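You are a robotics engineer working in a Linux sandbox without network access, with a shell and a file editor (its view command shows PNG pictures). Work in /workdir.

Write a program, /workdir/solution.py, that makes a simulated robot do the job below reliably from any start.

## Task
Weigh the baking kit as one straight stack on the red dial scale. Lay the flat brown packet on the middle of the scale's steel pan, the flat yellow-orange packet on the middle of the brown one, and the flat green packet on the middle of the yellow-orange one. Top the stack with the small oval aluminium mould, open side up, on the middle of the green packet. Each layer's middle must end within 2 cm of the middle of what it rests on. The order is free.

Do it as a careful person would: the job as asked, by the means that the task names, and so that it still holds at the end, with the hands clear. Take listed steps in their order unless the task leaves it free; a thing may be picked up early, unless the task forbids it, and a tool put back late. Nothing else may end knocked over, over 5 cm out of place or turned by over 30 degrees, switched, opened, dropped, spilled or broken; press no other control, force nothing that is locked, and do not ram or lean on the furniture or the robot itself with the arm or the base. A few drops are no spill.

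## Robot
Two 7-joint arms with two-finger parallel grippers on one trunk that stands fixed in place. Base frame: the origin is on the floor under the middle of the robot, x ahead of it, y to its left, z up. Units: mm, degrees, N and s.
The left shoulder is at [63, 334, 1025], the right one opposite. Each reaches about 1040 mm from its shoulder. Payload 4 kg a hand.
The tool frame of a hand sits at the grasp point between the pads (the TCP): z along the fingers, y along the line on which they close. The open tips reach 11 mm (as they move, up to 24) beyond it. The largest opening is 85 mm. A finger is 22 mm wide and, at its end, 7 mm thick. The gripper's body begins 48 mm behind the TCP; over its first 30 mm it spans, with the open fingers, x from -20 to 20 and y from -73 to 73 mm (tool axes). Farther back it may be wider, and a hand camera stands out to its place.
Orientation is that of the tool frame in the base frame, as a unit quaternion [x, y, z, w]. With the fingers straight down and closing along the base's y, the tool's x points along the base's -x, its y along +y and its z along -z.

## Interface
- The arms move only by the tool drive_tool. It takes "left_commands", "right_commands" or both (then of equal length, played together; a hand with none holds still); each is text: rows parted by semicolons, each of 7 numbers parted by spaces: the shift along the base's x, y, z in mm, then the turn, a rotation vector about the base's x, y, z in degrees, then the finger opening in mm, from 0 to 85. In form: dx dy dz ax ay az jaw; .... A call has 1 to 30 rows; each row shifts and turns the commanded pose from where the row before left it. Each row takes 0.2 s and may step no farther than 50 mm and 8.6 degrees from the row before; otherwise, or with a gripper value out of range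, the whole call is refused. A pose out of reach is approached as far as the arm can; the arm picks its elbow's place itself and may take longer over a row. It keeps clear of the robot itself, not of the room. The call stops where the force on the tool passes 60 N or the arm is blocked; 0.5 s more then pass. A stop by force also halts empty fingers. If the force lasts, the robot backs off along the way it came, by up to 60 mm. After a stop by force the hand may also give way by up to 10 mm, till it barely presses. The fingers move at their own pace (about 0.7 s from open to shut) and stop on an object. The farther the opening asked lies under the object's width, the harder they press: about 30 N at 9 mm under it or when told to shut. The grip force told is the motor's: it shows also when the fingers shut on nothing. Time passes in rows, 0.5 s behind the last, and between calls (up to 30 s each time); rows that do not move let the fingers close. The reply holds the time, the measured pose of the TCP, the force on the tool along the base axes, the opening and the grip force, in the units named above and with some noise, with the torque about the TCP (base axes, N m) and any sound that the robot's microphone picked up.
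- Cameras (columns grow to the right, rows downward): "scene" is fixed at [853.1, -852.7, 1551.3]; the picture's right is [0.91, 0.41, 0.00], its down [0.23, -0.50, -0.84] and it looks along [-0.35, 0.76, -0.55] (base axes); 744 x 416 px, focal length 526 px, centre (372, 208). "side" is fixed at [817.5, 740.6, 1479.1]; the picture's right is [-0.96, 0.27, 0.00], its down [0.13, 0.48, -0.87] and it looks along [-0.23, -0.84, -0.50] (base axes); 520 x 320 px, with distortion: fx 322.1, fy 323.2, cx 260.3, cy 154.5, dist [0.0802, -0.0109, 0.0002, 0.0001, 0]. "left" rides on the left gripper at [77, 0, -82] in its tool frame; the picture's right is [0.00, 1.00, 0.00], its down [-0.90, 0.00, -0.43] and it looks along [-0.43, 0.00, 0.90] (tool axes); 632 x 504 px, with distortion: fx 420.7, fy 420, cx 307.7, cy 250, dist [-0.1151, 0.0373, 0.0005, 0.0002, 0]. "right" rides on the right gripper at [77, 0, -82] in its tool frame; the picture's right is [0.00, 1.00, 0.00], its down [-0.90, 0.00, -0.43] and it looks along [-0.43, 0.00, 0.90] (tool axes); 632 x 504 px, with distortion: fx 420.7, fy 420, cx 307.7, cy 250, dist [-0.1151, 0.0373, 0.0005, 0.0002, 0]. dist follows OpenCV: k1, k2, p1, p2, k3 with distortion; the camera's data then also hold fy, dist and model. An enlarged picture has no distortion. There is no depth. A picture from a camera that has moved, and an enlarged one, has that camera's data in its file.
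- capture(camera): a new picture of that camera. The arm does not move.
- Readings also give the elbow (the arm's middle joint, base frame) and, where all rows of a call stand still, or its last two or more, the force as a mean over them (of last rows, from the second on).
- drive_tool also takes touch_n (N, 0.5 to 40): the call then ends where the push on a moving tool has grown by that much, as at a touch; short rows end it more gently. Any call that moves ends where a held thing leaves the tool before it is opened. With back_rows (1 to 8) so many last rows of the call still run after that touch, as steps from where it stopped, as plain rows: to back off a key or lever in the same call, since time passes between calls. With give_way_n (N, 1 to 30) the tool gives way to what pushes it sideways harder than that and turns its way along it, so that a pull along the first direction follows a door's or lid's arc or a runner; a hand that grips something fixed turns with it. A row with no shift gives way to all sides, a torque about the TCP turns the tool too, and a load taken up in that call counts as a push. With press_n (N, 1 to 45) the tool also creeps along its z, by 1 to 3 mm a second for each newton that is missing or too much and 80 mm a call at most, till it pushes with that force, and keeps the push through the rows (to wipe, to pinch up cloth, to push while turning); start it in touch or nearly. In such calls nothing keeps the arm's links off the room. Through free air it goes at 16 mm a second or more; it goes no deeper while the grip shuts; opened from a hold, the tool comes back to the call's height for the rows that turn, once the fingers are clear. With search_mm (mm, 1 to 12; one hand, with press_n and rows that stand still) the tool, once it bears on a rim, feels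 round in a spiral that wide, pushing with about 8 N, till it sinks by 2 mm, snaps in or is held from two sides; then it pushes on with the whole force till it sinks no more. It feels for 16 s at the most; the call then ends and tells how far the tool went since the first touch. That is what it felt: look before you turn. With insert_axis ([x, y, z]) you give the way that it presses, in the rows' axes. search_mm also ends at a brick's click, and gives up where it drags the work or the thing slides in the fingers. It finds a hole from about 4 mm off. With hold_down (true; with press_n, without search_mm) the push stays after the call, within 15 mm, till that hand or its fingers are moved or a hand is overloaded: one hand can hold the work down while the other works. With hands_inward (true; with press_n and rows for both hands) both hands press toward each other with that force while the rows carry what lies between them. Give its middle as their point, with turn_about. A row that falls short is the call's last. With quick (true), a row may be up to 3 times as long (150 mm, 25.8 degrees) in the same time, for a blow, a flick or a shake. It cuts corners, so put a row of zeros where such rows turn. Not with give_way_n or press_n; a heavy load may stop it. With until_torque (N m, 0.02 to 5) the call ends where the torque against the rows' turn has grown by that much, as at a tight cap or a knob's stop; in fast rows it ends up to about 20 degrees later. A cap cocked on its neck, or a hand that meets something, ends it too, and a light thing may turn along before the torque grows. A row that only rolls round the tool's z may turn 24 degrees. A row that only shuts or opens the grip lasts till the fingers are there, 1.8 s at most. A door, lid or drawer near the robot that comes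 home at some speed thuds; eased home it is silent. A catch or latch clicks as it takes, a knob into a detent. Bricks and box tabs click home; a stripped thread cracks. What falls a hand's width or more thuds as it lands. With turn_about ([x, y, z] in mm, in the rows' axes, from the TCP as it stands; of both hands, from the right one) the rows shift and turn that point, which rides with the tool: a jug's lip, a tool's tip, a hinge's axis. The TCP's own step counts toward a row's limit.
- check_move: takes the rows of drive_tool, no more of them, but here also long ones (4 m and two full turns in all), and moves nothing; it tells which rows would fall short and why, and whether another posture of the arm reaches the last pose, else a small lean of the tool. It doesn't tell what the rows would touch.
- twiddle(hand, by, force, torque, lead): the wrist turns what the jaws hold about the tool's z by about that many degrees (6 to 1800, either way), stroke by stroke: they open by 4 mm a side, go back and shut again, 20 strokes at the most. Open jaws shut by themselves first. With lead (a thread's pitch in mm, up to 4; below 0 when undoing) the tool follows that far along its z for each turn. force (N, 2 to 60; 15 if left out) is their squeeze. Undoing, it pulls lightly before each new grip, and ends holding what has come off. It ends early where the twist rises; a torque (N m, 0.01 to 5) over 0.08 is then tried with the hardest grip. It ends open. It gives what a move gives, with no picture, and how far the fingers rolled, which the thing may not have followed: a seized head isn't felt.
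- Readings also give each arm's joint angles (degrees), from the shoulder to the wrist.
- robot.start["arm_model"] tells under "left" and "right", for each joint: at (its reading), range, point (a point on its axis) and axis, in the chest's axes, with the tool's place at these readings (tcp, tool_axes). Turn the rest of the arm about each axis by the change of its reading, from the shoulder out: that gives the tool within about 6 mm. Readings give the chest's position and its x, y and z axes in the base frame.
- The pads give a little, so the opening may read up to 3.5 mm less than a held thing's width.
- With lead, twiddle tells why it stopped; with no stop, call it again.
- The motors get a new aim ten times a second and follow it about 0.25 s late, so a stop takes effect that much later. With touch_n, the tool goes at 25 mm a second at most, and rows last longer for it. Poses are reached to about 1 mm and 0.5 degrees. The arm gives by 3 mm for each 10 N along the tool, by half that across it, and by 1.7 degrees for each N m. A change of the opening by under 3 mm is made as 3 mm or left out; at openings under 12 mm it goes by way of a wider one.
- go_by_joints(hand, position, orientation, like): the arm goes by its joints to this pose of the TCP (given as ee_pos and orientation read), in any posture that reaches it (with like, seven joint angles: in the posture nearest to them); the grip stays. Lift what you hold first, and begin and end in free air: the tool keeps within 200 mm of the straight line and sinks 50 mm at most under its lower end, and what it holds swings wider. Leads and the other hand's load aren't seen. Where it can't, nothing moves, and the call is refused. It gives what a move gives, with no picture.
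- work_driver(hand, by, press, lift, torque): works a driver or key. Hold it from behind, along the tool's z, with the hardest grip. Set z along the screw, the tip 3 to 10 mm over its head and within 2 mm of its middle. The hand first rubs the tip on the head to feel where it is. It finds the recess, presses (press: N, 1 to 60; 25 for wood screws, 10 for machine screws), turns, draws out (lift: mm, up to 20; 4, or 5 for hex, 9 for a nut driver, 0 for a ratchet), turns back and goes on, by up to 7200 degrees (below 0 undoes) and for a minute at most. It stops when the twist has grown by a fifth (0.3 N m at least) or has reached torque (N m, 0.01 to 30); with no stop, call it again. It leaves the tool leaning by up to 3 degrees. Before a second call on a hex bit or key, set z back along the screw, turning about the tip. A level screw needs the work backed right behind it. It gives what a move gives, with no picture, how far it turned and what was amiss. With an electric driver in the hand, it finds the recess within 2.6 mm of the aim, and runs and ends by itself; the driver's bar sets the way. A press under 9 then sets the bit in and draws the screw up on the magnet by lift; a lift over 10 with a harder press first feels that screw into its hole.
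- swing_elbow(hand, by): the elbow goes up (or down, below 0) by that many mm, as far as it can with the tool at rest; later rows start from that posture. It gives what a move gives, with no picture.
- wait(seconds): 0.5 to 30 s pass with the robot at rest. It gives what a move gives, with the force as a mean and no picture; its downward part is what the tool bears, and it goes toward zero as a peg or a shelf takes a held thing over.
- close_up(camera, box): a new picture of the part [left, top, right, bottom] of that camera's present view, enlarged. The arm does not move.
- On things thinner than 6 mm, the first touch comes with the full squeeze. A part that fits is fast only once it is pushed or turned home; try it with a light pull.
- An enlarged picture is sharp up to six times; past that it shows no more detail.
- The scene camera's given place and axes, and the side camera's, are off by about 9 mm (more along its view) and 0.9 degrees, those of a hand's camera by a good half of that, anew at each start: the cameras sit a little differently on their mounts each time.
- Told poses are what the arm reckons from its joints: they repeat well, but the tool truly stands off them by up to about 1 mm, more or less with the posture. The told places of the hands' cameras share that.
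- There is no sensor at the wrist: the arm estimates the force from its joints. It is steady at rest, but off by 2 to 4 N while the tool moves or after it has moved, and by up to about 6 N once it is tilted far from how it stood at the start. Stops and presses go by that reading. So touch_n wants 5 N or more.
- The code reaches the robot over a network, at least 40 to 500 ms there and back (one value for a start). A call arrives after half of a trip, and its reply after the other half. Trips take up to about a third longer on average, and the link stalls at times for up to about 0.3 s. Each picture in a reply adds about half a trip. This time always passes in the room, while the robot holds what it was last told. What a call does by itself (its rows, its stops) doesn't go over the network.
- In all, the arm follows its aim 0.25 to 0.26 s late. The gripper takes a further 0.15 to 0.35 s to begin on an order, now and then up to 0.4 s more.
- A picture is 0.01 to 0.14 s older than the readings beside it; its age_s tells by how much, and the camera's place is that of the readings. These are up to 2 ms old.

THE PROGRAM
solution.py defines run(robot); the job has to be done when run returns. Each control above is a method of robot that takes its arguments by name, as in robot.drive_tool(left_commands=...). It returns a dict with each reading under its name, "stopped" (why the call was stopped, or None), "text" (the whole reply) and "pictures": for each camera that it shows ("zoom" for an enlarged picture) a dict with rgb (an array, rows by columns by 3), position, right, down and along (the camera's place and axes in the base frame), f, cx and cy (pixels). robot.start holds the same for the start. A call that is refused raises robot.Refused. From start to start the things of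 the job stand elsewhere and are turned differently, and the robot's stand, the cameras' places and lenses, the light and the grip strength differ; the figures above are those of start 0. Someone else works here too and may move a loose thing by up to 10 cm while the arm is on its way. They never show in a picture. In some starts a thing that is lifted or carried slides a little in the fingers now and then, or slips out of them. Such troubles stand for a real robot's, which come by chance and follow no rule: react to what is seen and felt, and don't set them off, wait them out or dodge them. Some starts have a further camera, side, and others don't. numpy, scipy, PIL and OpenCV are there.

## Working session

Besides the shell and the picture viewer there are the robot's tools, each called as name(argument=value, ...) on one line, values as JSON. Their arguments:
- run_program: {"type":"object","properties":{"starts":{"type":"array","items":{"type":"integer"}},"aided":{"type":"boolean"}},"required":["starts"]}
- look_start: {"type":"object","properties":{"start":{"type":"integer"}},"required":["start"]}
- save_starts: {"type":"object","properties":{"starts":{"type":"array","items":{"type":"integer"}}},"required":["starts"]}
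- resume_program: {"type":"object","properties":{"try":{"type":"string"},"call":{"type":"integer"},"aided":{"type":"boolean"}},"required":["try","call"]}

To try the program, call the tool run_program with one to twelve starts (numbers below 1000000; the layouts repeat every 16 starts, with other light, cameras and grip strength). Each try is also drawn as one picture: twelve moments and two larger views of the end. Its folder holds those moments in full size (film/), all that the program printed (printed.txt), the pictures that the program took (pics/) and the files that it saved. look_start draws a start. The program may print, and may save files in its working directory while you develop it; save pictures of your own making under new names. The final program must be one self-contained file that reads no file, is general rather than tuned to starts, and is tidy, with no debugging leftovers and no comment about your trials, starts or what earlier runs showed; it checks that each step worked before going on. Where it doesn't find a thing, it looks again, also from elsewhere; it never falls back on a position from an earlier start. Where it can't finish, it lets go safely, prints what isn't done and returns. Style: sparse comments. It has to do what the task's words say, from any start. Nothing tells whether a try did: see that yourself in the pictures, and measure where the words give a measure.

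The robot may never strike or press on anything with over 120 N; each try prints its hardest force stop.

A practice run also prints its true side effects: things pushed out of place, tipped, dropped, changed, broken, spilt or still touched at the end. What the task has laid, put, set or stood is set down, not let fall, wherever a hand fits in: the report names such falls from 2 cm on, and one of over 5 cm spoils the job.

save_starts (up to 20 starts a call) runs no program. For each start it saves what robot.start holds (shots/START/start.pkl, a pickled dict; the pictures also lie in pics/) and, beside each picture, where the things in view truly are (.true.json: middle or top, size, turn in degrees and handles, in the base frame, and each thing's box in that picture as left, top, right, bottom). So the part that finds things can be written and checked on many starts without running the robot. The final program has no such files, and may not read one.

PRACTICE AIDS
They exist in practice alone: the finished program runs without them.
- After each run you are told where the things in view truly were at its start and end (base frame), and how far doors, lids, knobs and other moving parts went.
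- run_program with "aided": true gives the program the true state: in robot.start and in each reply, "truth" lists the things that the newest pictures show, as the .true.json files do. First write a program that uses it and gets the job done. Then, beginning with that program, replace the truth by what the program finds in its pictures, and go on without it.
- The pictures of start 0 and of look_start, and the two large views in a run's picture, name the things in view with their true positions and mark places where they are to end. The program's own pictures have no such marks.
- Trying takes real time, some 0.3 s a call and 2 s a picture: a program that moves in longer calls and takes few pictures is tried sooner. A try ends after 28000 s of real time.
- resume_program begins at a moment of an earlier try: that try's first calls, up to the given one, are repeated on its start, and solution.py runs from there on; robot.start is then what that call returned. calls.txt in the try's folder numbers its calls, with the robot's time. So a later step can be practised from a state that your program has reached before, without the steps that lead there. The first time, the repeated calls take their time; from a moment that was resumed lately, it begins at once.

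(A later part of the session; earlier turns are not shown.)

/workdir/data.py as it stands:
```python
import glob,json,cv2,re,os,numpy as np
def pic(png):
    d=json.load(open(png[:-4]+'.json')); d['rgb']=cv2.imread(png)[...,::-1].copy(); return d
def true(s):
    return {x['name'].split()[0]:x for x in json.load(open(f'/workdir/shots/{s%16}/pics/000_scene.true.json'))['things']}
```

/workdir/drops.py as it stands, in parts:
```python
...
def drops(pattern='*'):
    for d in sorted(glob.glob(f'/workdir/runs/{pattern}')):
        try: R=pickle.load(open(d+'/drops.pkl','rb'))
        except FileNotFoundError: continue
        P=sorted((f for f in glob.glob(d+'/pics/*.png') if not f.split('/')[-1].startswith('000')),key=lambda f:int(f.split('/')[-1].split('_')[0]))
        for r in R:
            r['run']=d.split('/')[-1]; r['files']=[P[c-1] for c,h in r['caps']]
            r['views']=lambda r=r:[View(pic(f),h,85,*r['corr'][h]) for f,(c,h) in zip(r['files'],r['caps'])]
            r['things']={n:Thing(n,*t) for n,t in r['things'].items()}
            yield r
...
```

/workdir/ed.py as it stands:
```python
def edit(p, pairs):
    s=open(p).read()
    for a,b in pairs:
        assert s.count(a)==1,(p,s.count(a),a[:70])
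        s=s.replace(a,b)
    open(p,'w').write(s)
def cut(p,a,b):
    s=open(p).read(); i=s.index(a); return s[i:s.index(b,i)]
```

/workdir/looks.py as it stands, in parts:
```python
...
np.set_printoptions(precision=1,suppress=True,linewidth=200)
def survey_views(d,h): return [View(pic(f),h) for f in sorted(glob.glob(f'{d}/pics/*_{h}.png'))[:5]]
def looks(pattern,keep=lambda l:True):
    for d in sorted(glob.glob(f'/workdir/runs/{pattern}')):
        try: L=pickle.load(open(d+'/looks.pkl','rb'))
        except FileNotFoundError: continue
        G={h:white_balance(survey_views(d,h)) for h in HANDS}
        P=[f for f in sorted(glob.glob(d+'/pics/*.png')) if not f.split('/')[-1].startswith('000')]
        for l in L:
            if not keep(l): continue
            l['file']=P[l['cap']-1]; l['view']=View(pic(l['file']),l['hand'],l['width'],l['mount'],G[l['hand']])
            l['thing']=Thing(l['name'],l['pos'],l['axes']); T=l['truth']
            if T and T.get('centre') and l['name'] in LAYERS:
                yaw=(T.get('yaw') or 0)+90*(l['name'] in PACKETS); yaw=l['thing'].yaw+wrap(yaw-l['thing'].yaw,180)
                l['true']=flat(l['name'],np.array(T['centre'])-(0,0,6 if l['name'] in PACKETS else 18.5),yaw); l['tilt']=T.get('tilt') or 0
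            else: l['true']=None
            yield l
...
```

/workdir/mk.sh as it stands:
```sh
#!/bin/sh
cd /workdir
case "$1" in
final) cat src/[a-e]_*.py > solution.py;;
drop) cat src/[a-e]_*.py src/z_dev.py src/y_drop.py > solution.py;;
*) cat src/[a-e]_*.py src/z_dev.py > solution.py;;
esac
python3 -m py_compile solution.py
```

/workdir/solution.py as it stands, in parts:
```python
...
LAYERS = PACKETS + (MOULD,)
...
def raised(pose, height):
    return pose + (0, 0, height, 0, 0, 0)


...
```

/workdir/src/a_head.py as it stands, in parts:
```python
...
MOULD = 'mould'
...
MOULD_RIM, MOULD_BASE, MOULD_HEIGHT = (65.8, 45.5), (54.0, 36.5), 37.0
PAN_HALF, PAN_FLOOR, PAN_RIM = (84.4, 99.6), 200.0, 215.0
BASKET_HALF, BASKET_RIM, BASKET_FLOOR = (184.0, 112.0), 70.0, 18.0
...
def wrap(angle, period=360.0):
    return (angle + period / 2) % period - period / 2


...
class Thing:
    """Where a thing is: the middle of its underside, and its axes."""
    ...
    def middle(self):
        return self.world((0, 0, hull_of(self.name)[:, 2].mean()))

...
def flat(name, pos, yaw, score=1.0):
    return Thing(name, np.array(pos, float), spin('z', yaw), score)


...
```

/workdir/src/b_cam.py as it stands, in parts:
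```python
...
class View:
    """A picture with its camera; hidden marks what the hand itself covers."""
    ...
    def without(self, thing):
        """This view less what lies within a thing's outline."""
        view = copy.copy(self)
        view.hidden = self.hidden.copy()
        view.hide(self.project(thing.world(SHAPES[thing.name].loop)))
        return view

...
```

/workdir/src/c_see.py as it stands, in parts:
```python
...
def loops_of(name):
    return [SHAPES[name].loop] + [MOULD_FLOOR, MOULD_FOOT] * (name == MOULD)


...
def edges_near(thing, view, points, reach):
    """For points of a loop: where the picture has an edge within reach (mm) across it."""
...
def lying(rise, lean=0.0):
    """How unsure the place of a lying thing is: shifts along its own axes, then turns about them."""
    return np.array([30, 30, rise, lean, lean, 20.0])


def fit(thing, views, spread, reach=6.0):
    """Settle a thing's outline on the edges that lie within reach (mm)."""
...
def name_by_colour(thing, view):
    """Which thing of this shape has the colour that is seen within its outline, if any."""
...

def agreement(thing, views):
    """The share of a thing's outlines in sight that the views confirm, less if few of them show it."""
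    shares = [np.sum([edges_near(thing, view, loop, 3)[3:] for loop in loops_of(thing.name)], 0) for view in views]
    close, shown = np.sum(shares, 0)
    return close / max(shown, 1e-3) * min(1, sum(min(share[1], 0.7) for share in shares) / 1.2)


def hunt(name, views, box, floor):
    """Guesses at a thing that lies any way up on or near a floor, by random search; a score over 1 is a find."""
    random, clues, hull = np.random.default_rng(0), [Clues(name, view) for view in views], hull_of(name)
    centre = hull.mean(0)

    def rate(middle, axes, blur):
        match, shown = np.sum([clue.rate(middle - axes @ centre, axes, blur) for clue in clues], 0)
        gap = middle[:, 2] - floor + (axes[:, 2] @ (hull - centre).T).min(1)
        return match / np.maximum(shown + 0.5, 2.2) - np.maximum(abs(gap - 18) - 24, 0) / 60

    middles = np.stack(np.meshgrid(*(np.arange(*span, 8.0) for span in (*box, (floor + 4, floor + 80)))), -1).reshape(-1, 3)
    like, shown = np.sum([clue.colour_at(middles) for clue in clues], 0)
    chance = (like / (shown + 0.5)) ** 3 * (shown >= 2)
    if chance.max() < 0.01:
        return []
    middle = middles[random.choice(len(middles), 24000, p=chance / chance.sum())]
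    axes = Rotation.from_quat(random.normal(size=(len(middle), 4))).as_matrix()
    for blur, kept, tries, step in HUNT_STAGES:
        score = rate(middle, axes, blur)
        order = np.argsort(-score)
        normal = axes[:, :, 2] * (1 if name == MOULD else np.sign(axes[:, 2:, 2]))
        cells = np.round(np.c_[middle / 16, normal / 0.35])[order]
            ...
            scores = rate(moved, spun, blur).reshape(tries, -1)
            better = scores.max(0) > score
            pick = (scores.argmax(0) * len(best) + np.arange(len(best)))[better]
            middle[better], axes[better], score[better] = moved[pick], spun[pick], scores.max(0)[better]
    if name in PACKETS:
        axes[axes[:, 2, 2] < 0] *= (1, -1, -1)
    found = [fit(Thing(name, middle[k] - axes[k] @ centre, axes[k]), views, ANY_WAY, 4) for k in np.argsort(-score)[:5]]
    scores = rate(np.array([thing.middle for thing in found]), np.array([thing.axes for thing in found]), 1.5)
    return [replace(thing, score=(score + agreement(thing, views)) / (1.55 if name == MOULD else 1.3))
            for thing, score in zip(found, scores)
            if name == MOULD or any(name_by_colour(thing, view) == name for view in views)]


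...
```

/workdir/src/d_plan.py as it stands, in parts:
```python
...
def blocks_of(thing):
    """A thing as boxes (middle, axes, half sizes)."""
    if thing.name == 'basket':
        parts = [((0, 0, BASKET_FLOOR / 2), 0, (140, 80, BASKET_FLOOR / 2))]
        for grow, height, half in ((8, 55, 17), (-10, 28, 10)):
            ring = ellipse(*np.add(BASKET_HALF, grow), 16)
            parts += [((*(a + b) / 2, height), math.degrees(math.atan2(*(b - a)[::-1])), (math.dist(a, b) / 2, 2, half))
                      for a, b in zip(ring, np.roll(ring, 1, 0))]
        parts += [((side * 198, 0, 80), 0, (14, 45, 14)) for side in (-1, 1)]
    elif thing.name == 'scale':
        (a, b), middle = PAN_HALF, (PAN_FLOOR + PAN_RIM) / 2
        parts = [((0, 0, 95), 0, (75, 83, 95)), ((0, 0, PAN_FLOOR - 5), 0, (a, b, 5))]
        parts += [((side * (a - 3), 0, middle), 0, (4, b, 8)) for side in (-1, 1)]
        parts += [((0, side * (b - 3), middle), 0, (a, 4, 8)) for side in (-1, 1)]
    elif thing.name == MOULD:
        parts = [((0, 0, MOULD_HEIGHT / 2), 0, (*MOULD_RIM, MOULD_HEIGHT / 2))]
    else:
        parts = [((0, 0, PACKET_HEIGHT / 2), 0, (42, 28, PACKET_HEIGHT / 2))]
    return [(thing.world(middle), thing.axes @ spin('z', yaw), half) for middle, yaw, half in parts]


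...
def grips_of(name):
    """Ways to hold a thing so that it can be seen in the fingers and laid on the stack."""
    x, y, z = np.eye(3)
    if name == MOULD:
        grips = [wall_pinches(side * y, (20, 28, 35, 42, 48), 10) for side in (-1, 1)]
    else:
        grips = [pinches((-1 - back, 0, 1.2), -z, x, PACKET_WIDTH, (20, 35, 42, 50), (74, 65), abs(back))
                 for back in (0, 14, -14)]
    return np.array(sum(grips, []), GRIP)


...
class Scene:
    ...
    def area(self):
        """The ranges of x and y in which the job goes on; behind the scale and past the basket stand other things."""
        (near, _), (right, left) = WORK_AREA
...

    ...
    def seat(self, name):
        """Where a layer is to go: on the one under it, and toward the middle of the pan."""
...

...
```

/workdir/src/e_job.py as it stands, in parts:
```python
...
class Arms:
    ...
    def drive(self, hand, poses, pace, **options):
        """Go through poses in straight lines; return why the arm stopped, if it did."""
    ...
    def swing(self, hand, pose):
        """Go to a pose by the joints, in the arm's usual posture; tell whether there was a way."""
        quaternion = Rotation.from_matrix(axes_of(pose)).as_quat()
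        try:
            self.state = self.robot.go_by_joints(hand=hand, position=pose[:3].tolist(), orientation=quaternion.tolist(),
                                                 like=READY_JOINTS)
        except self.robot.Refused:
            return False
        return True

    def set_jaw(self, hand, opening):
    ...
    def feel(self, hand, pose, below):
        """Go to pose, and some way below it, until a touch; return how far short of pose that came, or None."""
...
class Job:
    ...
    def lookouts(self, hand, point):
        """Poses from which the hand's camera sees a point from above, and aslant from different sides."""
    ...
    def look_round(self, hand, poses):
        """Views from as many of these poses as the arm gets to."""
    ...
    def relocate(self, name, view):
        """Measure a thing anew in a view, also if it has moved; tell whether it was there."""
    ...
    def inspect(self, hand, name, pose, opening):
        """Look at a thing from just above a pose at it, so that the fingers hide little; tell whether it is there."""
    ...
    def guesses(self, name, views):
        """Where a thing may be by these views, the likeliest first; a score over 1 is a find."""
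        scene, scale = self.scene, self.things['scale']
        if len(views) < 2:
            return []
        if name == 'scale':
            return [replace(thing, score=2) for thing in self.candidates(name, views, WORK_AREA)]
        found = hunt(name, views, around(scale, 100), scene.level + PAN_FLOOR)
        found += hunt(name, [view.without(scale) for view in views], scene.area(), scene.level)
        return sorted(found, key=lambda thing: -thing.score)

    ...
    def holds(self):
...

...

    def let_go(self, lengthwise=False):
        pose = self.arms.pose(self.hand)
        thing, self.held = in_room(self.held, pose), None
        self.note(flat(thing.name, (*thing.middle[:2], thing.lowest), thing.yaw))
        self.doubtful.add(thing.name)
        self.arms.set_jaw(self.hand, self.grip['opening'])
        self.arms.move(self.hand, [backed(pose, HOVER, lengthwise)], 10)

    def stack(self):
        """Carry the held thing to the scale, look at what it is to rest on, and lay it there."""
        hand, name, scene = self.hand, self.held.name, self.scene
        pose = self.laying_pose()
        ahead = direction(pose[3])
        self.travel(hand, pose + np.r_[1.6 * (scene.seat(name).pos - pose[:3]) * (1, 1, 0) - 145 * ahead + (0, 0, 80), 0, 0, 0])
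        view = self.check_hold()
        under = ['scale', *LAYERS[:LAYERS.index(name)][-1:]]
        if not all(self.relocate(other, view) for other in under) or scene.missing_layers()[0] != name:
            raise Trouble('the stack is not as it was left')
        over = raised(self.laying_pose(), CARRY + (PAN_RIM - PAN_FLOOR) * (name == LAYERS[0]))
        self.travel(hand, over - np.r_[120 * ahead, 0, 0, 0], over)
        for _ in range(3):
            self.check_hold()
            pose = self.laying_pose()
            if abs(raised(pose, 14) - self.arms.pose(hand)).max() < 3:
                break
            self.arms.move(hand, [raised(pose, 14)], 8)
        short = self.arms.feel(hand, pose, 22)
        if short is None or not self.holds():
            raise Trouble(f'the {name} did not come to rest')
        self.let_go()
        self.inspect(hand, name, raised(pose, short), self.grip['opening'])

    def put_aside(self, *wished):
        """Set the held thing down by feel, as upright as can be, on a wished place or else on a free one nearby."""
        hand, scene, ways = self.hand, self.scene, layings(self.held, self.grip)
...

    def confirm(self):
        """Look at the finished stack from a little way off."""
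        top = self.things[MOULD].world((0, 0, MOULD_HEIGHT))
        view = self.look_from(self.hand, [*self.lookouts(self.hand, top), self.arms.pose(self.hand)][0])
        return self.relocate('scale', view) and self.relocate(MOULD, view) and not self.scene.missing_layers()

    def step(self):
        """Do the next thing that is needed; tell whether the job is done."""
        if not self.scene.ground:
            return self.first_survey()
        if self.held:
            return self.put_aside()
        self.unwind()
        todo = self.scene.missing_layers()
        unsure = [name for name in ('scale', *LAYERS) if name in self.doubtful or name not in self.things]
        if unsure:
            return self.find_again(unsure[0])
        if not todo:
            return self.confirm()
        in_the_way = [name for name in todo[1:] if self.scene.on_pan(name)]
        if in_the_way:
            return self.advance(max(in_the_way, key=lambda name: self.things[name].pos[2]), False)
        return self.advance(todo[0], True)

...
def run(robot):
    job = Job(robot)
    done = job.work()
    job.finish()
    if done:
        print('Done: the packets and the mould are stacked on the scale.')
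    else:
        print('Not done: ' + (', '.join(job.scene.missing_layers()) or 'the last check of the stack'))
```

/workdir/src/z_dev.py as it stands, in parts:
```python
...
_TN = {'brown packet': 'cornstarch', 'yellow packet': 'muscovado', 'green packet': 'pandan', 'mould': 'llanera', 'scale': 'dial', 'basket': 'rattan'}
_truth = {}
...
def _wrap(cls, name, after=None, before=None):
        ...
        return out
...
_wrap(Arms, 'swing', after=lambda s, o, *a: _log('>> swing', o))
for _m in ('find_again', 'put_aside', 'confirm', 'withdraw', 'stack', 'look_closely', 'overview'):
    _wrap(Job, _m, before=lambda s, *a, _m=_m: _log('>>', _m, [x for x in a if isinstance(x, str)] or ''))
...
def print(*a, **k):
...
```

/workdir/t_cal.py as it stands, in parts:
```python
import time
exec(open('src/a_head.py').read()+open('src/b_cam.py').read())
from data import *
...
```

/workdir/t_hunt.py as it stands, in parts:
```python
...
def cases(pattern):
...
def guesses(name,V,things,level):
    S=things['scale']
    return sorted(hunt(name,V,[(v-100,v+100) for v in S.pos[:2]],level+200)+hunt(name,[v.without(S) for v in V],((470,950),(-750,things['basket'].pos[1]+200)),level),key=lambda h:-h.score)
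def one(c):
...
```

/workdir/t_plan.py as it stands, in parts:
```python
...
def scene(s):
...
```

View /workdir/v/a.png

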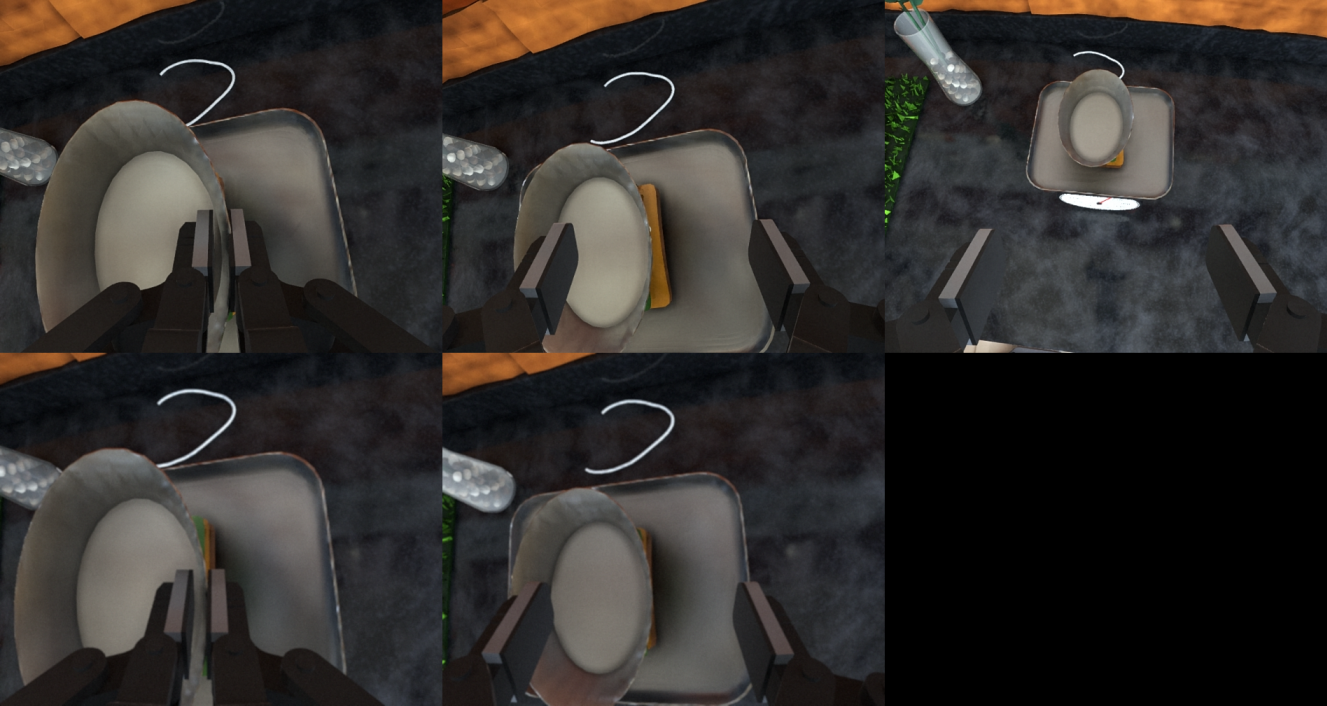

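```bash
cd /workdir && python3 - <<'E'
from ed import *
edit('looks.py',[("P=[f for f in sorted(glob.glob(d+'/pics/*.png')) if not f.split('/')[-1].startswith('000')]","P=sorted((f for f in glob.glob(d+'/pics/*.png') if not f.split('/')[-1].startswith('000')),key=lambda f:int(f.split('/')[-1].split('_')[0]))"),
("def survey_views(d,h): return [View(pic(f),h) for f in sorted(glob.glob(f'{d}/pics/*_{h}.png'))[:5]]","def survey_views(d,h): return [View(pic(f),h) for f in sorted(glob.glob(f'{d}/pics/*_{h}.png'),key=lambda f:int(f.split('/')[-1].split('_')[0]))[:5]]")])
E
cat > t_foot.py <<'E'
from looks import *
import looks as M
L=[l for p in ('011*','012_start3*','012_start4[1-46]','016*') for l in looks(p,lambda l:l['name']==MOULD and l['kind']!='held-view') if l['true'] is not None]
full=M.loops_of
for tag,f in (('foot',full),('nofoot',lambda n:full(n)[:2])):
    M.loops_of=f
    for kind in ('held','free'):
        E=[];S=[];low=[]
        for l in L:
            if l['kind']!=kind or np.linalg.norm(l['thing'].middle-l['true'].middle)>15: continue
            t=fit(l['thing'],[l['view']],np.array([15,3,6,3,12,5.0]) if kind=='held' else lying(2,2),7)
            E.append(np.r_[t.middle-l['true'].middle,wrap(t.yaw-l['true'].yaw,180)]); S.append(t.score)
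            if kind=='free' and (t.score<0.88 or name_by_colour(t,l['view'])!=MOULD): low.append((l['file'][14:],round(t.score,2),name_by_colour(t,l['view'])))
        print(tag,kind,len(E),'rms',np.sqrt(np.mean(np.square(E),0)).round(2).tolist(),'max',abs(np.array(E)).max(0),'score',np.percentile(S,[0,10,50]).round(2).tolist(),low)
E
python3 t_foot.py
```

```text
foot held 84 rms [1.28, 1.22, 2.37, 1.39] max [4.1 3.6 5.9 7.9] score [0.8, 0.95, 0.98] []
foot free 69 rms [1.1, 1.05, 2.18, 0.91] max [2.9 2.7 9.  3.1] score [0.61, 0.9, 1.0] [('016_start66/pics/287_right.png', np.float64(0.61), 'mould')]
nofoot held 84 rms [1.28, 1.22, 2.37, 1.39] max [4.1 3.6 5.9 7.9] score [0.8, 0.95, 0.98] []
nofoot free 69 rms [1.1, 1.05, 2.18, 0.91] max [2.9 2.7 9.  3.1] score [0.61, 0.9, 1.0] [('016_start66/pics/287_right.png', np.float64(0.61), 'mould')]
```

```bash
cd /workdir && python3 - <<'E'
from ed import *
p='src/e_job.py'
edit(p,[
("""        self.let_go()
        self.inspect(hand, name, raised(pose, short), self.grip['opening'])
""","""        self.let_go()
        for view in self.look_round(hand, self.lookouts(hand, self.things[name].middle)[:1]):
            self.relocate('scale', view)
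            self.relocate(name, view)
"""),
("""        short = self.arms.feel(hand, pose, 22)
        if short is None or not self.holds():
""","""        if self.arms.feel(hand, pose, 22) is None or not self.holds():
"""),
("""    def let_go(self, lengthwise=False):
        pose = self.arms.pose(self.hand)
""","""    def let_go(self, lengthwise=False):
        \"\"\"Ease off the push, so that nothing springs back against the opening fingers, and leave the thing.\"\"\"
        pose = raised(self.arms.pose(self.hand), 3.5)
        self.arms.drive(self.hand, [pose], 5)
"""),
(cut(p,"    def confirm(","    def step("),""),
("            return self.confirm()\n","            return True\n"),
("    if done:\n","    if done:\n"),
])
edit('src/d_plan.py',[("(20, 28, 35, 42, 48), 10)","(20, 28, 35, 42, 48), 12)")])
edit('src/z_dev.py',[("'confirm', ","")])
E
cat > src/y_resume.py <<'E'

_stock = Job.take_stock
def _take(self, views, packets):
    _stock(self, views, packets)
    for n in LAYERS[:STACKED]: self.things[n] = self.scene.seat(n)
Job.take_stock = _take
_drops = []
_wrap(Arms, 'look', after=lambda s, o, h: setattr(o, 'cap', (_cap[0], h)))
def _g(s, o, n, v):
    if n in LAYERS:
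        _drops.append(dict(name=n, caps=[x.cap for x in v], things={k: (t.pos.copy(), t.axes.copy()) for k, t in s.things.items()}, level=s.scene.level, truth=_truth.get(_TN[n]), corr=s.arms.corrections))
        _pickle.dump(_drops, open('drops.pkl', 'wb'))
_wrap(Job, 'guesses', after=_g)
E
sed -i 's|^\*) cat|resume) (cat src/[a-e]_*.py src/z_dev.py src/y_resume.py; echo "STACKED = $2") > solution.py;;\n*) cat|' mk.sh; ./mk.sh resume 3; tail -3 runs/015_start64/calls.txt; grep -h "LANDED" runs/013_start48/log.txt runs/013_start49/log.txt | cut -c1-150; grep -n "left the tool" runs/012_start47/log.txt | cut -c1-60 | head -5; grep "NOTE.*1[01][0-9][0-9]\.[0-9]\]" runs/012_start47/log.txt | head -30 | cut -c1-70 | tail -4
```

```text
196 292.4 s check_move
197 294.5 s drive_tool
198 294.6 s capture
[67] LANDED brown packet rim {'centre': [613.0, -299.0, 886.0], 'tilt': 0, 'yaw': -134.0}
[101] LANDED yellow packet natural {'centre': [545.0, -311.0, 915.0], 'tilt': 97, 'yaw': -134.0}
[136] LANDED green packet natural {'centre': [599.0, -50.0, 886.0], 'tilt': 0, 'yaw': -40.0}
[170] LANDED mould basket {'centre': [718.0, 201.0, 916.0], 'tilt': 0, 'yaw': -3.0}
[151] LANDED mould rim {'centre': [711.0, -284.0, 920.0], 'tilt': 61, 'yaw': -61.0}
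135:[104]    drive l [ 730.2  109.5 1032.9  -25.1   27.8   1
136:[104] TROUBLE the left hand did not get there: stopped i
[1033] NOTE green packet [ 814.9 -300.4 1108.7] yaw -0.2 lean 0.4 s1.0
[1076] NOTE green packet [ 814.5 -300.5 1108.8] yaw 0.1 lean 0.1 s1.00
[1119] NOTE green packet [ 816.2 -299.9 1107.3] yaw 0.5 lean 0.3 s1.00
[1162] NOTE green packet [ 815.6 -300.8 1107.4] yaw 0.0 lean 0.2 s1.00
```

resume_program(try="015_start64", call=198, aided=true)

```text
start 64: the program ran to its end; ended at 573 s after 147 calls; force stops 0; side effects: none; picture: runs/017_start64/film.png
truly, at the start (base frame, mm): cornstarch packet middle [514.0, -395.0, 886.0], turned 0.0 degrees; dial scale pan top [810.0, -250.0, 1080.0], turned -90.0 degrees; muscovado packet middle [652.0, -139.0, 886.0], turned 0.0 degrees; pandan packet middle [588.0, -32.0, 886.0], turned 0.0 degrees; llanera mould middle [801.0, 230.0, 916.0], turned 0.0 degrees
truly, at the end (base frame, mm): cornstarch packet middle [810.0, -250.0, 1086.0], turned 90.0 degrees; dial scale pan top [810.0, -250.0, 1079.0], turned -90.0 degrees; muscovado packet middle [810.0, -250.0, 1098.0], turned -90.0 degrees; pandan packet middle [810.0, -249.0, 1110.0], turned -89.0 degrees; llanera mould middle [806.0, -248.0, 1135.0], turned 1.0 degrees; scale pan middle [810.0, -250.0, 1079.0], slid to 1.2 (shut -3.0, open 24.0); ribbed canister middle [736.0, 710.0, 1004.0], turned 0.0 degrees; dial scale middle [807.0, -250.0, 962.0], turned -90.0 degrees; turf mat middle [811.0, 480.0, 886.0], turned 0.0 degrees; wooden kitchen sign middle [957.0, 515.0, 1083.0], turned -10.0 degrees
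truly, parts that move: scale pan slides from -3 (shut) to 24 (open) mm: -0 at the start, -0 to 4.1 on the way, 1.2 at the end
Done: the packets and the mould are stacked on the scale.
```

```bash
cd /workdir && cat > ev.sh <<'E'
#!/bin/sh
# ev.sh pattern [regex]
for d in /workdir/runs/$1; do echo "== $(basename $d)"; grep -hE "${2:-DROP|GUESS|TROUBLE|PLAN|Traceback|Error|swing False}" $d/log.txt | cut -c1-${W:-185}; done
E
chmod +x ev.sh; ./ev.sh '017*' 'GUESS|TROUBLE|PLAN|FEEL|NOTE mould|HELD|>>'
```

```text
== 017_start64
[1] >> swing True
[1] >> overview 
[2] >> swing True
[15] >> swing True
[27] >> find_again ['mould']
[27] >> overview 
[28] >> swing True
[41] >> swing True
[53] GUESS 8 views ['mould [ 778.5 -244.6  949. ] yaw -90.4 lean 84.9 s0.88 ERR [  -6.9 -327.    19.6] yaw -78.4 truetilt 75'] [0.88, 0.87, 0.87, 0.83, 0.81, 0.6, 0.59, 0.58]
[53] >> look_closely 
[65] GUESS 4 views ['mould [ 765.6 -251.   966.3] yaw -118.2 lean 100.3 s0.87 ERR [ -19.6 -331.7   32. ] yaw 73.8 truetilt 75'] [0.87, 0.84, 0.84, 0.78, 0.77, 0.69, 0.67, 0.61]
[65] >> look_closely 
[77] GUESS 4 views ['mould [ 740.3 -238.7  918.1] yaw -108.1 lean 69.6 s1.16 ERR [  -9.4 -321.1   -6.5] yaw 83.9 truetilt 75'] [1.16, 1.14, 1.11, 1.04, 1.03, 0.65, 0.63, 0.61]
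[77] >> look_closely 
[86] GUESS 3 views ['mould [ 778.5 -251.   948.6] yaw 89.4 lean 79.7 s0.81 ERR [  -6.7 -332.8   20.9] yaw -78.6 truetilt 75'] [0.81, 0.78, 0.77, 0.77, 0.76]
[86] >> look_closely 
[98] GUESS 4 views ['mould [771.4  98.4 927.4] yaw -11.4 lean 74.5 s1.07 ERR [ 0.1 -0.9  1.3] yaw 0.6 truetilt 75'] [1.07, 0.8, 0.79, 0.78, 0.74, 0.69, 0.6, 0.53]
[98] NOTE mould [771.4  98.4 927.4] yaw -11.4 lean 74.5 s1.07 ERR [ 0.1 -0.9  1.3] yaw 0.6 truetilt 75
[98] PLAN ('mould', True) shift left c88 [748.   78.2 975.3   3.9  59.5  59.5] 36.0 7.5 (array([762., -68., 885.]), -45.00000000000001)
[105] FEEL None
[108] HELD mould [773.2 100.2 981.1] yaw -17.8 lean 75.6 s0.95 ERR [ 0.2  1.3 -0.3] yaw -0.8 truetilt 76 local [-24.   31.9  44.3]
[108] >> put_aside 
[111] FEEL -7.646670312073208
[112] NOTE mould [760.5 -67.7 880.7] yaw -44.9 lean 0.0 s1.00 ERR [  -6.5 -149.7  -86.8] yaw -27.9 truetilt 76
[118] NOTE mould [761.2 -67.9 878.8] yaw -46.5 lean 0.5 s1.00 ERR [ 0.1  0.3 -0.7] yaw 0.5 truetilt 0
[118] PLAN ('mould', True) stack right c1 [722.8 -88.1 915.9 -46.4  42.5  13.6] 36.0 7.5 None
[123] NOTE mould [760.2 -69.4 878.9] yaw -47.8 lean 1.0 s0.96 ERR [-1.1 -1.4 -0.6] yaw -0.8 truetilt 0
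[126] FEEL None
[129] HELD mould [757.4 -68.1 932.1] yaw -44.2 lean 2.7 s0.97 ERR [-1.4 -0.7 -1.4] yaw -2.2 truetilt 1 local [-23.9 -30.4  39.9]
[129] >> stack 
[132] HELD mould [ 682.2 -177.9 1202.3] yaw 0.7 lean 1.4 s0.98 ERR [ 0.7 -0.9 -1.2] yaw -0.3 truetilt 2 local [-23.6 -30.1  40.1]
[135] HELD mould [ 807.  -249.9 1149.4] yaw 1.7 lean 0.6 s1.00 ERR [ 1.1 -0.7 -1.1] yaw -0.3 truetilt 1 local [-23.8 -30.2  40. ]
[137] HELD mould [ 807.9 -249.7 1136.6] yaw 0.7 lean 0.2 s1.00 ERR [ 0.8 -0.7 -0.9] yaw -0.3 truetilt 1 local [-23.8 -29.9  40.6]
[138] FEEL -11.304663260372287
[139] NOTE mould [ 808.  -249.2 1114.2] yaw 0.7 lean 0.0 s1.00 ERR [  1.   -0.2 -23.3] yaw -0.3 truetilt 1
[145] NOTE mould [ 808.7 -248.2 1112.1] yaw 1.3 lean 1.5 s0.89 ERR [ 2.2 -0.4 -4.4] yaw 0.3 truetilt 0
```

```bash
cd /workdir && python3 - <<'E'
from ed import *
p='src/c_see.py'
edit(p,[
('''def hunt(name, views, box, floor):
    """Guesses at a thing that lies any way up on or near a floor, by random search; a score over 1 is a find."""
''','''def hunt(name, views, box, floor, scale):
    """Guesses at a thing that lies any way up on or near a floor, by random search; a score over 1 is a find."""
'''),
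("""    def rate(middle, axes, blur):
""","""    def in_scale(middle):
        local = (middle - scale.pos) @ scale.axes
        return (abs(local - (0, 0, SCALE_HALF[2])) < np.add(SCALE_HALF, (centre[2] - 6, centre[2] - 6, 0))).all(1)

    def rate(middle, axes, blur):
"""),
("- np.maximum(abs(gap - 18) - 24, 0) / 60\n","- np.maximum(abs(gap - 18) - 24, 0) / 60 - in_scale(middle)\n"),
("** 3 * (shown >= 2)\n","** 3 * (shown >= 2) * ~in_scale(middles)\n"),
])
edit('src/a_head.py',[("PAN_HALF, PAN_FLOOR, PAN_RIM = (84.4, 99.6), 200.0, 215.0","SCALE_HALF, PAN_HALF, PAN_FLOOR, PAN_RIM = (75.0, 83.0, 95.0), (84.4, 99.6), 200.0, 215.0")])
edit('src/d_plan.py',[("((0, 0, 95), 0, (75, 83, 95))","((0, 0, SCALE_HALF[2]), 0, SCALE_HALF)")])
edit('src/e_job.py',[("scene.level + PAN_FLOOR)\n        found +=","scene.level + PAN_FLOOR, scale)\n        found +="),("scene.area(), scene.level)\n","scene.area(), scene.level, scale)\n")])
edit('t_hunt.py',[("level+200)+hunt","level+200,S)+hunt"),("+200)),level),key","+200)),level,S),key")])
E
cat > t_hunt2.py <<'E'
from t_hunt import *
import multiprocessing as mp
cv2.setNumThreads(1)
C=[c for c in cases(sys.argv[1]) if c[1]==MOULD]
def job(i):
    run,name,V,T,things,level=C[i]
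    return [(h.pos,h.axes,h.score) for h in guesses(name,V,things,level)]
if __name__=='__main__':
  with mp.get_context('fork').Pool(2) as P: R=P.map(job,range(len(C)))
  pickle.dump(R,open('v/h2.pkl','wb'))
E
cat > t_hunt3.py <<'E'
from t_hunt2 import *
R=pickle.load(open('v/h2.pkl','rb'))
rows=[]
for (run,name,V,T,things,level),H in zip(C,R):
    H=[Thing(name,*h) for h in H]
    good=[h for h in H if np.linalg.norm(h.middle-T['centre'])<9 and abs(h.lean-T['tilt'])<10][:1]
    far=[h for h in H if np.linalg.norm(h.middle-T['centre'])>60][:1]
    for tag,h in [('T',h) for h in good]+[('F',h) for h in far if h.score>0.75]:
        W=V if h.pos[2]>level+150 else [v.without(things['scale']) for v in V]
        sh=np.array([[edges_near(h,v,L,3)[3:] for L in loops_of(name)] for v in W])
        tot=sh.sum(0); a=agreement(h,W)
        rows.append((tag,'%s %s %d s%.2f rate %.2f agr %.2f loops %s shown %s lean %.0f z %.0f'%(tag,run[4:],len(V),h.score,h.score*1.55-a,a,(tot[:,0]/np.maximum(tot[:,1],1e-3)).round(2).tolist(),tot[:,1].round(1),h.lean,h.middle[2])))
    if not good: rows.append(('M','M %s %d %s'%(run[4:],len(V),T['centre'])))
for r in sorted(rows,key=lambda r:r[0]): print(r[1])
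E
export OMP_NUM_THREADS=1 OPENBLAS_NUM_THREADS=1; python3 t_hunt2.py '01[3567]*' && python3 t_hunt3.py '01[3567]*'
```

```text
F start65 4 s0.89 rate 0.81 agr 0.57 loops [0.57, 0.0, 0.57] shown [1.8 0.  4. ] lean 97 z 938
F start66 4 s0.91 rate 0.78 agr 0.63 loops [0.51, 0.0, 0.68] shown [1.8 0.  4. ] lean 97 z 939
F start64 4 s0.82 rate 0.74 agr 0.53 loops [0.72, 0.0, 0.0] shown [1.3 0.  0.4] lean 110 z 945
F start64 4 s0.98 rate 0.79 agr 0.73 loops [0.94, 0.0, 0.11] shown [0.9 0.  0.3] lean 104 z 956
F start64 3 s0.77 rate 0.69 agr 0.50 loops [0.45, 0.0, 0.56] shown [1.  0.  0.8] lean 103 z 980
M start73 2 [606.0, 244.0, 931.0]
M start64 4 [767.0, 82.0, 931.0]
M start64 3 [767.0, 82.0, 931.0]
T start48 5 s1.28 rate 1.16 agr 0.82 loops [0.89, 0.75, 0.0] shown [4.8 4.4 0. ] lean 1 z 917
T start49 5 s1.17 rate 0.96 agr 0.85 loops [0.96, 0.64, 0.76] shown [3.8 1.1 1.7] lean 61 z 917
T start50 5 s1.31 rate 1.14 agr 0.90 loops [1.0, 0.81, 0.33] shown [4.8 4.2 0.2] lean 1 z 916
T start53 5 s1.27 rate 1.13 agr 0.83 loops [0.99, 0.67, 0.0] shown [5. 5. 0.] lean 0 z 895
T start59 5 s1.29 rate 1.16 agr 0.84 loops [0.92, 0.75, 0.0] shown [5.  4.8 0. ] lean 2 z 912
T start62 5 s1.14 rate 1.01 agr 0.76 loops [0.82, 0.67, 0.74] shown [4.2 2.7 1.2] lean 4 z 1130
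T start63 5 s1.14 rate 1.12 agr 0.65 loops [0.68, 0.62, 0.64] shown [4.8 4.2 0.2] lean 3 z 922
T start64 4 s1.31 rate 1.14 agr 0.90 loops [0.99, 0.81, 0.58] shown [4.  2.9 0.4] lean 1 z 917
T start64 4 s1.28 rate 1.09 agr 0.88 loops [1.0, 0.73, 0.83] shown [4.  3.  0.3] lean 1 z 898
T start64 4 s1.17 rate 0.89 agr 0.93 loops [0.95, 0.92, 0.89] shown [3.5 0.8 1.5] lean 75 z 930
T start73 3 s1.18 rate 1.00 agr 0.82 loops [0.92, 0.76, 0.52] shown [3.  2.1 0.4] lean 1 z 909
T start65 4 s1.23 rate 1.11 agr 0.79 loops [0.98, 0.62, 0.14] shown [4.  3.  0.4] lean 1 z 915
T start65 4 s1.17 rate 1.09 agr 0.72 loops [0.94, 0.51, 0.32] shown [4.  2.8 0.6] lean 2 z 897
T start65 4 s1.18 rate 1.05 agr 0.78 loops [0.83, 0.72, 0.73] shown [4.  3.2 0.2] lean 1 z 1136
T start66 4 s1.27 rate 1.09 agr 0.88 loops [0.99, 0.78, 0.52] shown [4.  2.6 0.5] lean 15 z 907
T start66 4 s1.26 rate 1.09 agr 0.85 loops [0.94, 0.78, 0.36] shown [4.  3.2 0.2] lean 14 z 908
T start66 4 s1.23 rate 1.05 agr 0.85 loops [0.87, 0.89, 0.19] shown [4.  3.  0.3] lean 0 z 1133
T start69 4 s1.25 rate 1.08 agr 0.86 loops [1.0, 0.73, 0.39] shown [4.  2.9 0.5] lean 0 z 898
T start69 4 s1.18 rate 1.08 agr 0.75 loops [0.84, 0.67, 0.0] shown [3.8 3.7 0. ] lean 1 z 901
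T start64 8 s0.96 rate 0.73 agr 0.77 loops [0.79, 0.86, 0.69] shown [5.2 1.2 2.9] lean 74 z 929
T start64 4 s1.08 rate 0.75 agr 0.93 loops [0.94, 0.89, 1.0] shown [2.5 1.5 0.4] lean 74 z 932
T start64 4 s1.06 rate 0.78 agr 0.87 loops [0.88, 0.88, 0.82] shown [3.  1.2 1. ] lean 74 z 934
```

```bash
cd /workdir && python3 - <<'E'
from ed import *
p='src/c_see.py'
edit(p,[
(cut(p,"def agreement(","def hunt("),'''def agreement(thing, views):
    """The share of a thing's outlines in sight that the views confirm, less if few of them show the main one."""
    shares = np.array([[edges_near(thing, view, loop, 3)[3:] for loop in loops_of(thing.name)] for view in views])
    close, shown = 2 * shares[:, 0].sum(0) + shares.sum((0, 1))
    return close / max(shown, 1e-3) * min(1, np.minimum(shares[:, 0, 1], 0.7).sum() / (1.8 if thing.name == MOULD else 1.2))


'''),
("(score + agreement(thing, views)) / (1.55 if name == MOULD else 1.3))","(score / 2 + agreement(thing, views)) / (1.1 if name == MOULD else 0.95))"),
])
edit('src/y_resume.py',[("self.scene.seat(n)\n","self.scene.seat(n)\n    self.things[LAYERS[K]] = flat(LAYERS[K], (*AT, self.scene.level), 0); self.doubtful.add(LAYERS[K])\n")])
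E
sed -i 's|echo "STACKED = $2"|echo "STACKED, K, AT = $2"|' mk.sh; ./mk.sh resume "0, 1, (560, -300)"; sed -n '99,103p' runs/013_start48/calls.txt
```

```text
99 149.5 s check_move
100 153.1 s drive_tool
101 153.2 s capture
102 153.4 s check_move
103 154.9 s drive_tool
```

resume_program(try="013_start48", call=101, aided=true)

```text
start 48: the program ran to its end; ended at 688 s after 354 calls; force stops 0; side effects: none; picture: runs/018_start48/film.png
truly, at the start (base frame, mm): cornstarch packet middle [514.0, -395.0, 886.0], turned 0.0 degrees; dial scale pan top [810.0, -250.0, 1080.0], turned -90.0 degrees; muscovado packet middle [652.0, -139.0, 886.0], turned 0.0 degrees; pandan packet middle [588.0, -32.0, 886.0], turned 0.0 degrees; llanera mould middle [801.0, 230.0, 916.0], turned 0.0 degrees
truly, at the end (base frame, mm): cornstarch packet middle [810.0, -249.0, 1086.0], turned -90.0 degrees; dial scale pan top [810.0, -250.0, 1079.0], turned -90.0 degrees; muscovado packet middle [810.0, -248.0, 1098.0], turned -90.0 degrees; pandan packet middle [809.0, -248.0, 1110.0], turned -90.0 degrees; llanera mould middle [809.0, -249.0, 1135.0], turned -1.0 degrees; scale pan middle [810.0, -250.0, 1079.0], slid to 1.2 (shut -3.0, open 24.0); ribbed canister middle [736.0, 710.0, 1004.0], turned 0.0 degrees; dial scale middle [807.0, -250.0, 962.0], turned -90.0 degrees; turf mat middle [811.0, 480.0, 886.0], turned 0.0 degrees; ribbed canister middle [841.0, 710.0, 1004.0], turned 0.0 degrees; wooden kitchen sign middle [957.0, 515.0, 1083.0], turned -10.0 degrees
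truly, parts that move: scale pan slides from -3 (shut) to 24 (open) mm: -0 at the start, -0 to 4.7 on the way, 1.2 at the end
Trouble: the right hand did not get there: stopped in row 7 (right hand): the held thing left the tool; the commanded pose is now 
Trouble: the right hand did not get there: stopped in row 7 (right hand): the held thing left the tool; the commanded pose is now 
Trouble: the fingers missed the yellow packet
Trouble: the right hand did not get there: stopped in row 9 (right hand): the held thing left the tool; the commanded pose is now 
Done: the packets and the mould are stacked on the scale.
```

```bash
cd /workdir; ./ev.sh '018*' 'GUESS|TROUBLE|PLAN|>> put|FEEL' | head -50
```

```text
== 018_start48
[39] GUESS 4 views ['yellow packet [ 546.1 -316.9  916.7] yaw -169.9 lean 83.1 s1.33 ERR [-0.1 -0.   2.4] yaw 54.1 truetilt 97'] [1.33, 1.31, 1.3, 1.3, 1.3]
[39] PLAN ('brown packet', True) drag right c48 [ 617.8 -298.   917.7   15.5   15.    -0. ] 26.0 26.0 (array([ 600.6, -225.3,  878.9]), -44.469358601394525)
[47] FEEL 0.34736989428464404
[52] PLAN ('brown packet', True) stack right c1 [ 598.8 -223.9  902.6  -44.4   42.    -0. ] 74.0 55.0 None
[57] FEEL 0.7055808233590386
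[63] TROUBLE the right hand did not get there: stopped in row 7 (right hand): the held thing left the tool; the commanded pose is now the measured one
[75] GUESS 3 views ['brown packet [ 640.8 -238.5  877.8] yaw 156.0 lean 0.2 s1.68 ERR [-0.2  0.6 -2.2] yaw -0.0 truetilt 0'] [1.68, 1.67, 1.67, 1.66, 1.63]
[75] PLAN ('brown packet', True) stack right c12 [ 634.9 -235.8  903.3  -24.    42.    -0. ] 74.0 55.0 None
[80] FEEL 0.07771567575821735
[86] TROUBLE the right hand did not get there: stopped in row 7 (right hand): the held thing left the tool; the commanded pose is now the measured one
[98] GUESS 3 views ['brown packet [ 642.1 -240.8  877.5] yaw 158.5 lean 0.2 s1.73 ERR [ 0.2  0.2 -2.5] yaw 0.5 truetilt 0'] [1.73, 1.73, 1.73, 1.73, 1.7]
[98] PLAN ('brown packet', True) stack right c21 [ 638.7 -239.4  903.9  -21.5   35.    -0. ] 65.0 55.0 None
[104] FEEL 0.10486438171683689
[117] FEEL -6.091884509063742
[124] PLAN ('yellow packet', True) right right c125 [ 545.9 -314.7  951.1   11.2   21.3    6.9] 36.0 12.4 None
[129] FEEL None
[132] TROUBLE the fingers missed the yellow packet
[146] GUESS 4 views ['yellow packet [ 538.8 -356.3  882.7] yaw -14.3 lean 0.9 s1.76 ERR [-0.2  0.8  2.7] yaw -0.3 truetilt 180'] [1.76, 1.76, 1.76, 1.76, 1.72]
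[146] PLAN ('yellow packet', True) drag right c55 [ 537.7 -360.5  918.5 -104.3   15.    -0. ] 26.0 26.0 (array([ 593.8, -261. ,  879.8]), -14.316426241098748)
[155] FEEL -0.4409108668575629
[160] PLAN ('yellow packet', True) stack right c3 [ 588.6 -259.7  903.5  -14.4   42.    -0. ] 74.0 55.0 None
[165] FEEL 0.028989747495282006
[178] FEEL -6.15666706475249
[185] PLAN ('green packet', True) stack right c1 [588.  -39.3 903.5  90.2  42.   -0. ] 74.0 55.0 None
[190] FEEL -0.005101433049455324
[196] TROUBLE the right hand did not get there: stopped in row 9 (right hand): the held thing left the tool; the commanded pose is now the measured one
[208] GUESS 3 views ['green packet [ 619.2 -108.5  877.2] yaw 59.8 lean 0.2 s1.67 ERR [ 0.2  0.6 -2.8] yaw -0.2 truetilt 0'] [1.67, 1.66, 1.66, 1.65, 1.65]
[208] PLAN ('green packet', True) stack right c1 [ 616.  -114.   903.5   59.8   42.    -0. ] 74.0 55.0 None
[213] FEEL 0.008940835770543932
[222] TROUBLE the right hand did not get there: stopped in row 4 (right hand): the held thing left the tool; the commanded pose is now the measured one
[237] GUESS 4 views ['green packet [ 676.1 -255.1  877.7] yaw 175.8 lean 0.6 s1.70 ERR [ 0.2 -0.1 -2.3] yaw -0.2 truetilt 0'] [1.7, 1.7, 1.7, 1.7, 1.69]
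[237] PLAN ('green packet', True) stack right c32 [ 672.5 -254.8  904.    -4.2   35.    -0. ] 74.0 55.0 None
[242] FEEL -0.0033800737883783287
[248] TROUBLE the right hand did not get there: stopped in row 13 (right hand): the held thing left the tool; the commanded pose is now the measured one
[263] GUESS 4 views ['green packet [ 663.6 -202.5  878.1] yaw 134.1 lean 0.1 s1.75 ERR [-0.4 -0.5 -1.9] yaw 0.1 truetilt 0'] [1.75, 1.75, 1.75, 1.75, 1.74]
[263] PLAN ('green packet', True) stack right c1 [ 659.1 -197.8  903.5  -45.9   42.    -0. ] 74.0 55.0 None
[268] FEEL 0.2905294178896488
[281] FEEL -9.676933578466905
[288] PLAN ('mould', True) shift left c83 [792.4 272.8 936.    0.3  35.  -13.7] 36.0 7.5 (array([794. , -36. , 880.1]), 0.0)
[296] FEEL None
[299] >> put_aside 
[303] FEEL 5.761989333353996
[310] PLAN ('mould', True) stack right c2 [776.4   6.2 928.6   5.4  48.  -13.7] 36.0 7.5 None
[315] PLAN ('mould', True) stack right c2 [780.9   4.  916.2   1.2  48.  -13.7] 36.0 7.5 None
[321] FEEL None
[333] FEEL -7.985037528244859
[340] TROUBLE no hand can get at the mould
[352] GUESS 4 views ['mould [ 809.1 -249.6 1112.3] yaw -0.4 lean 0.2 s1.25 ERR [ 0.  -0.6 -4.2] yaw 0.6 truetilt 0'] [1.25, 1.25, 1.25, 1.25, 1.24, 0.3, 0.27, 0.23]
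```

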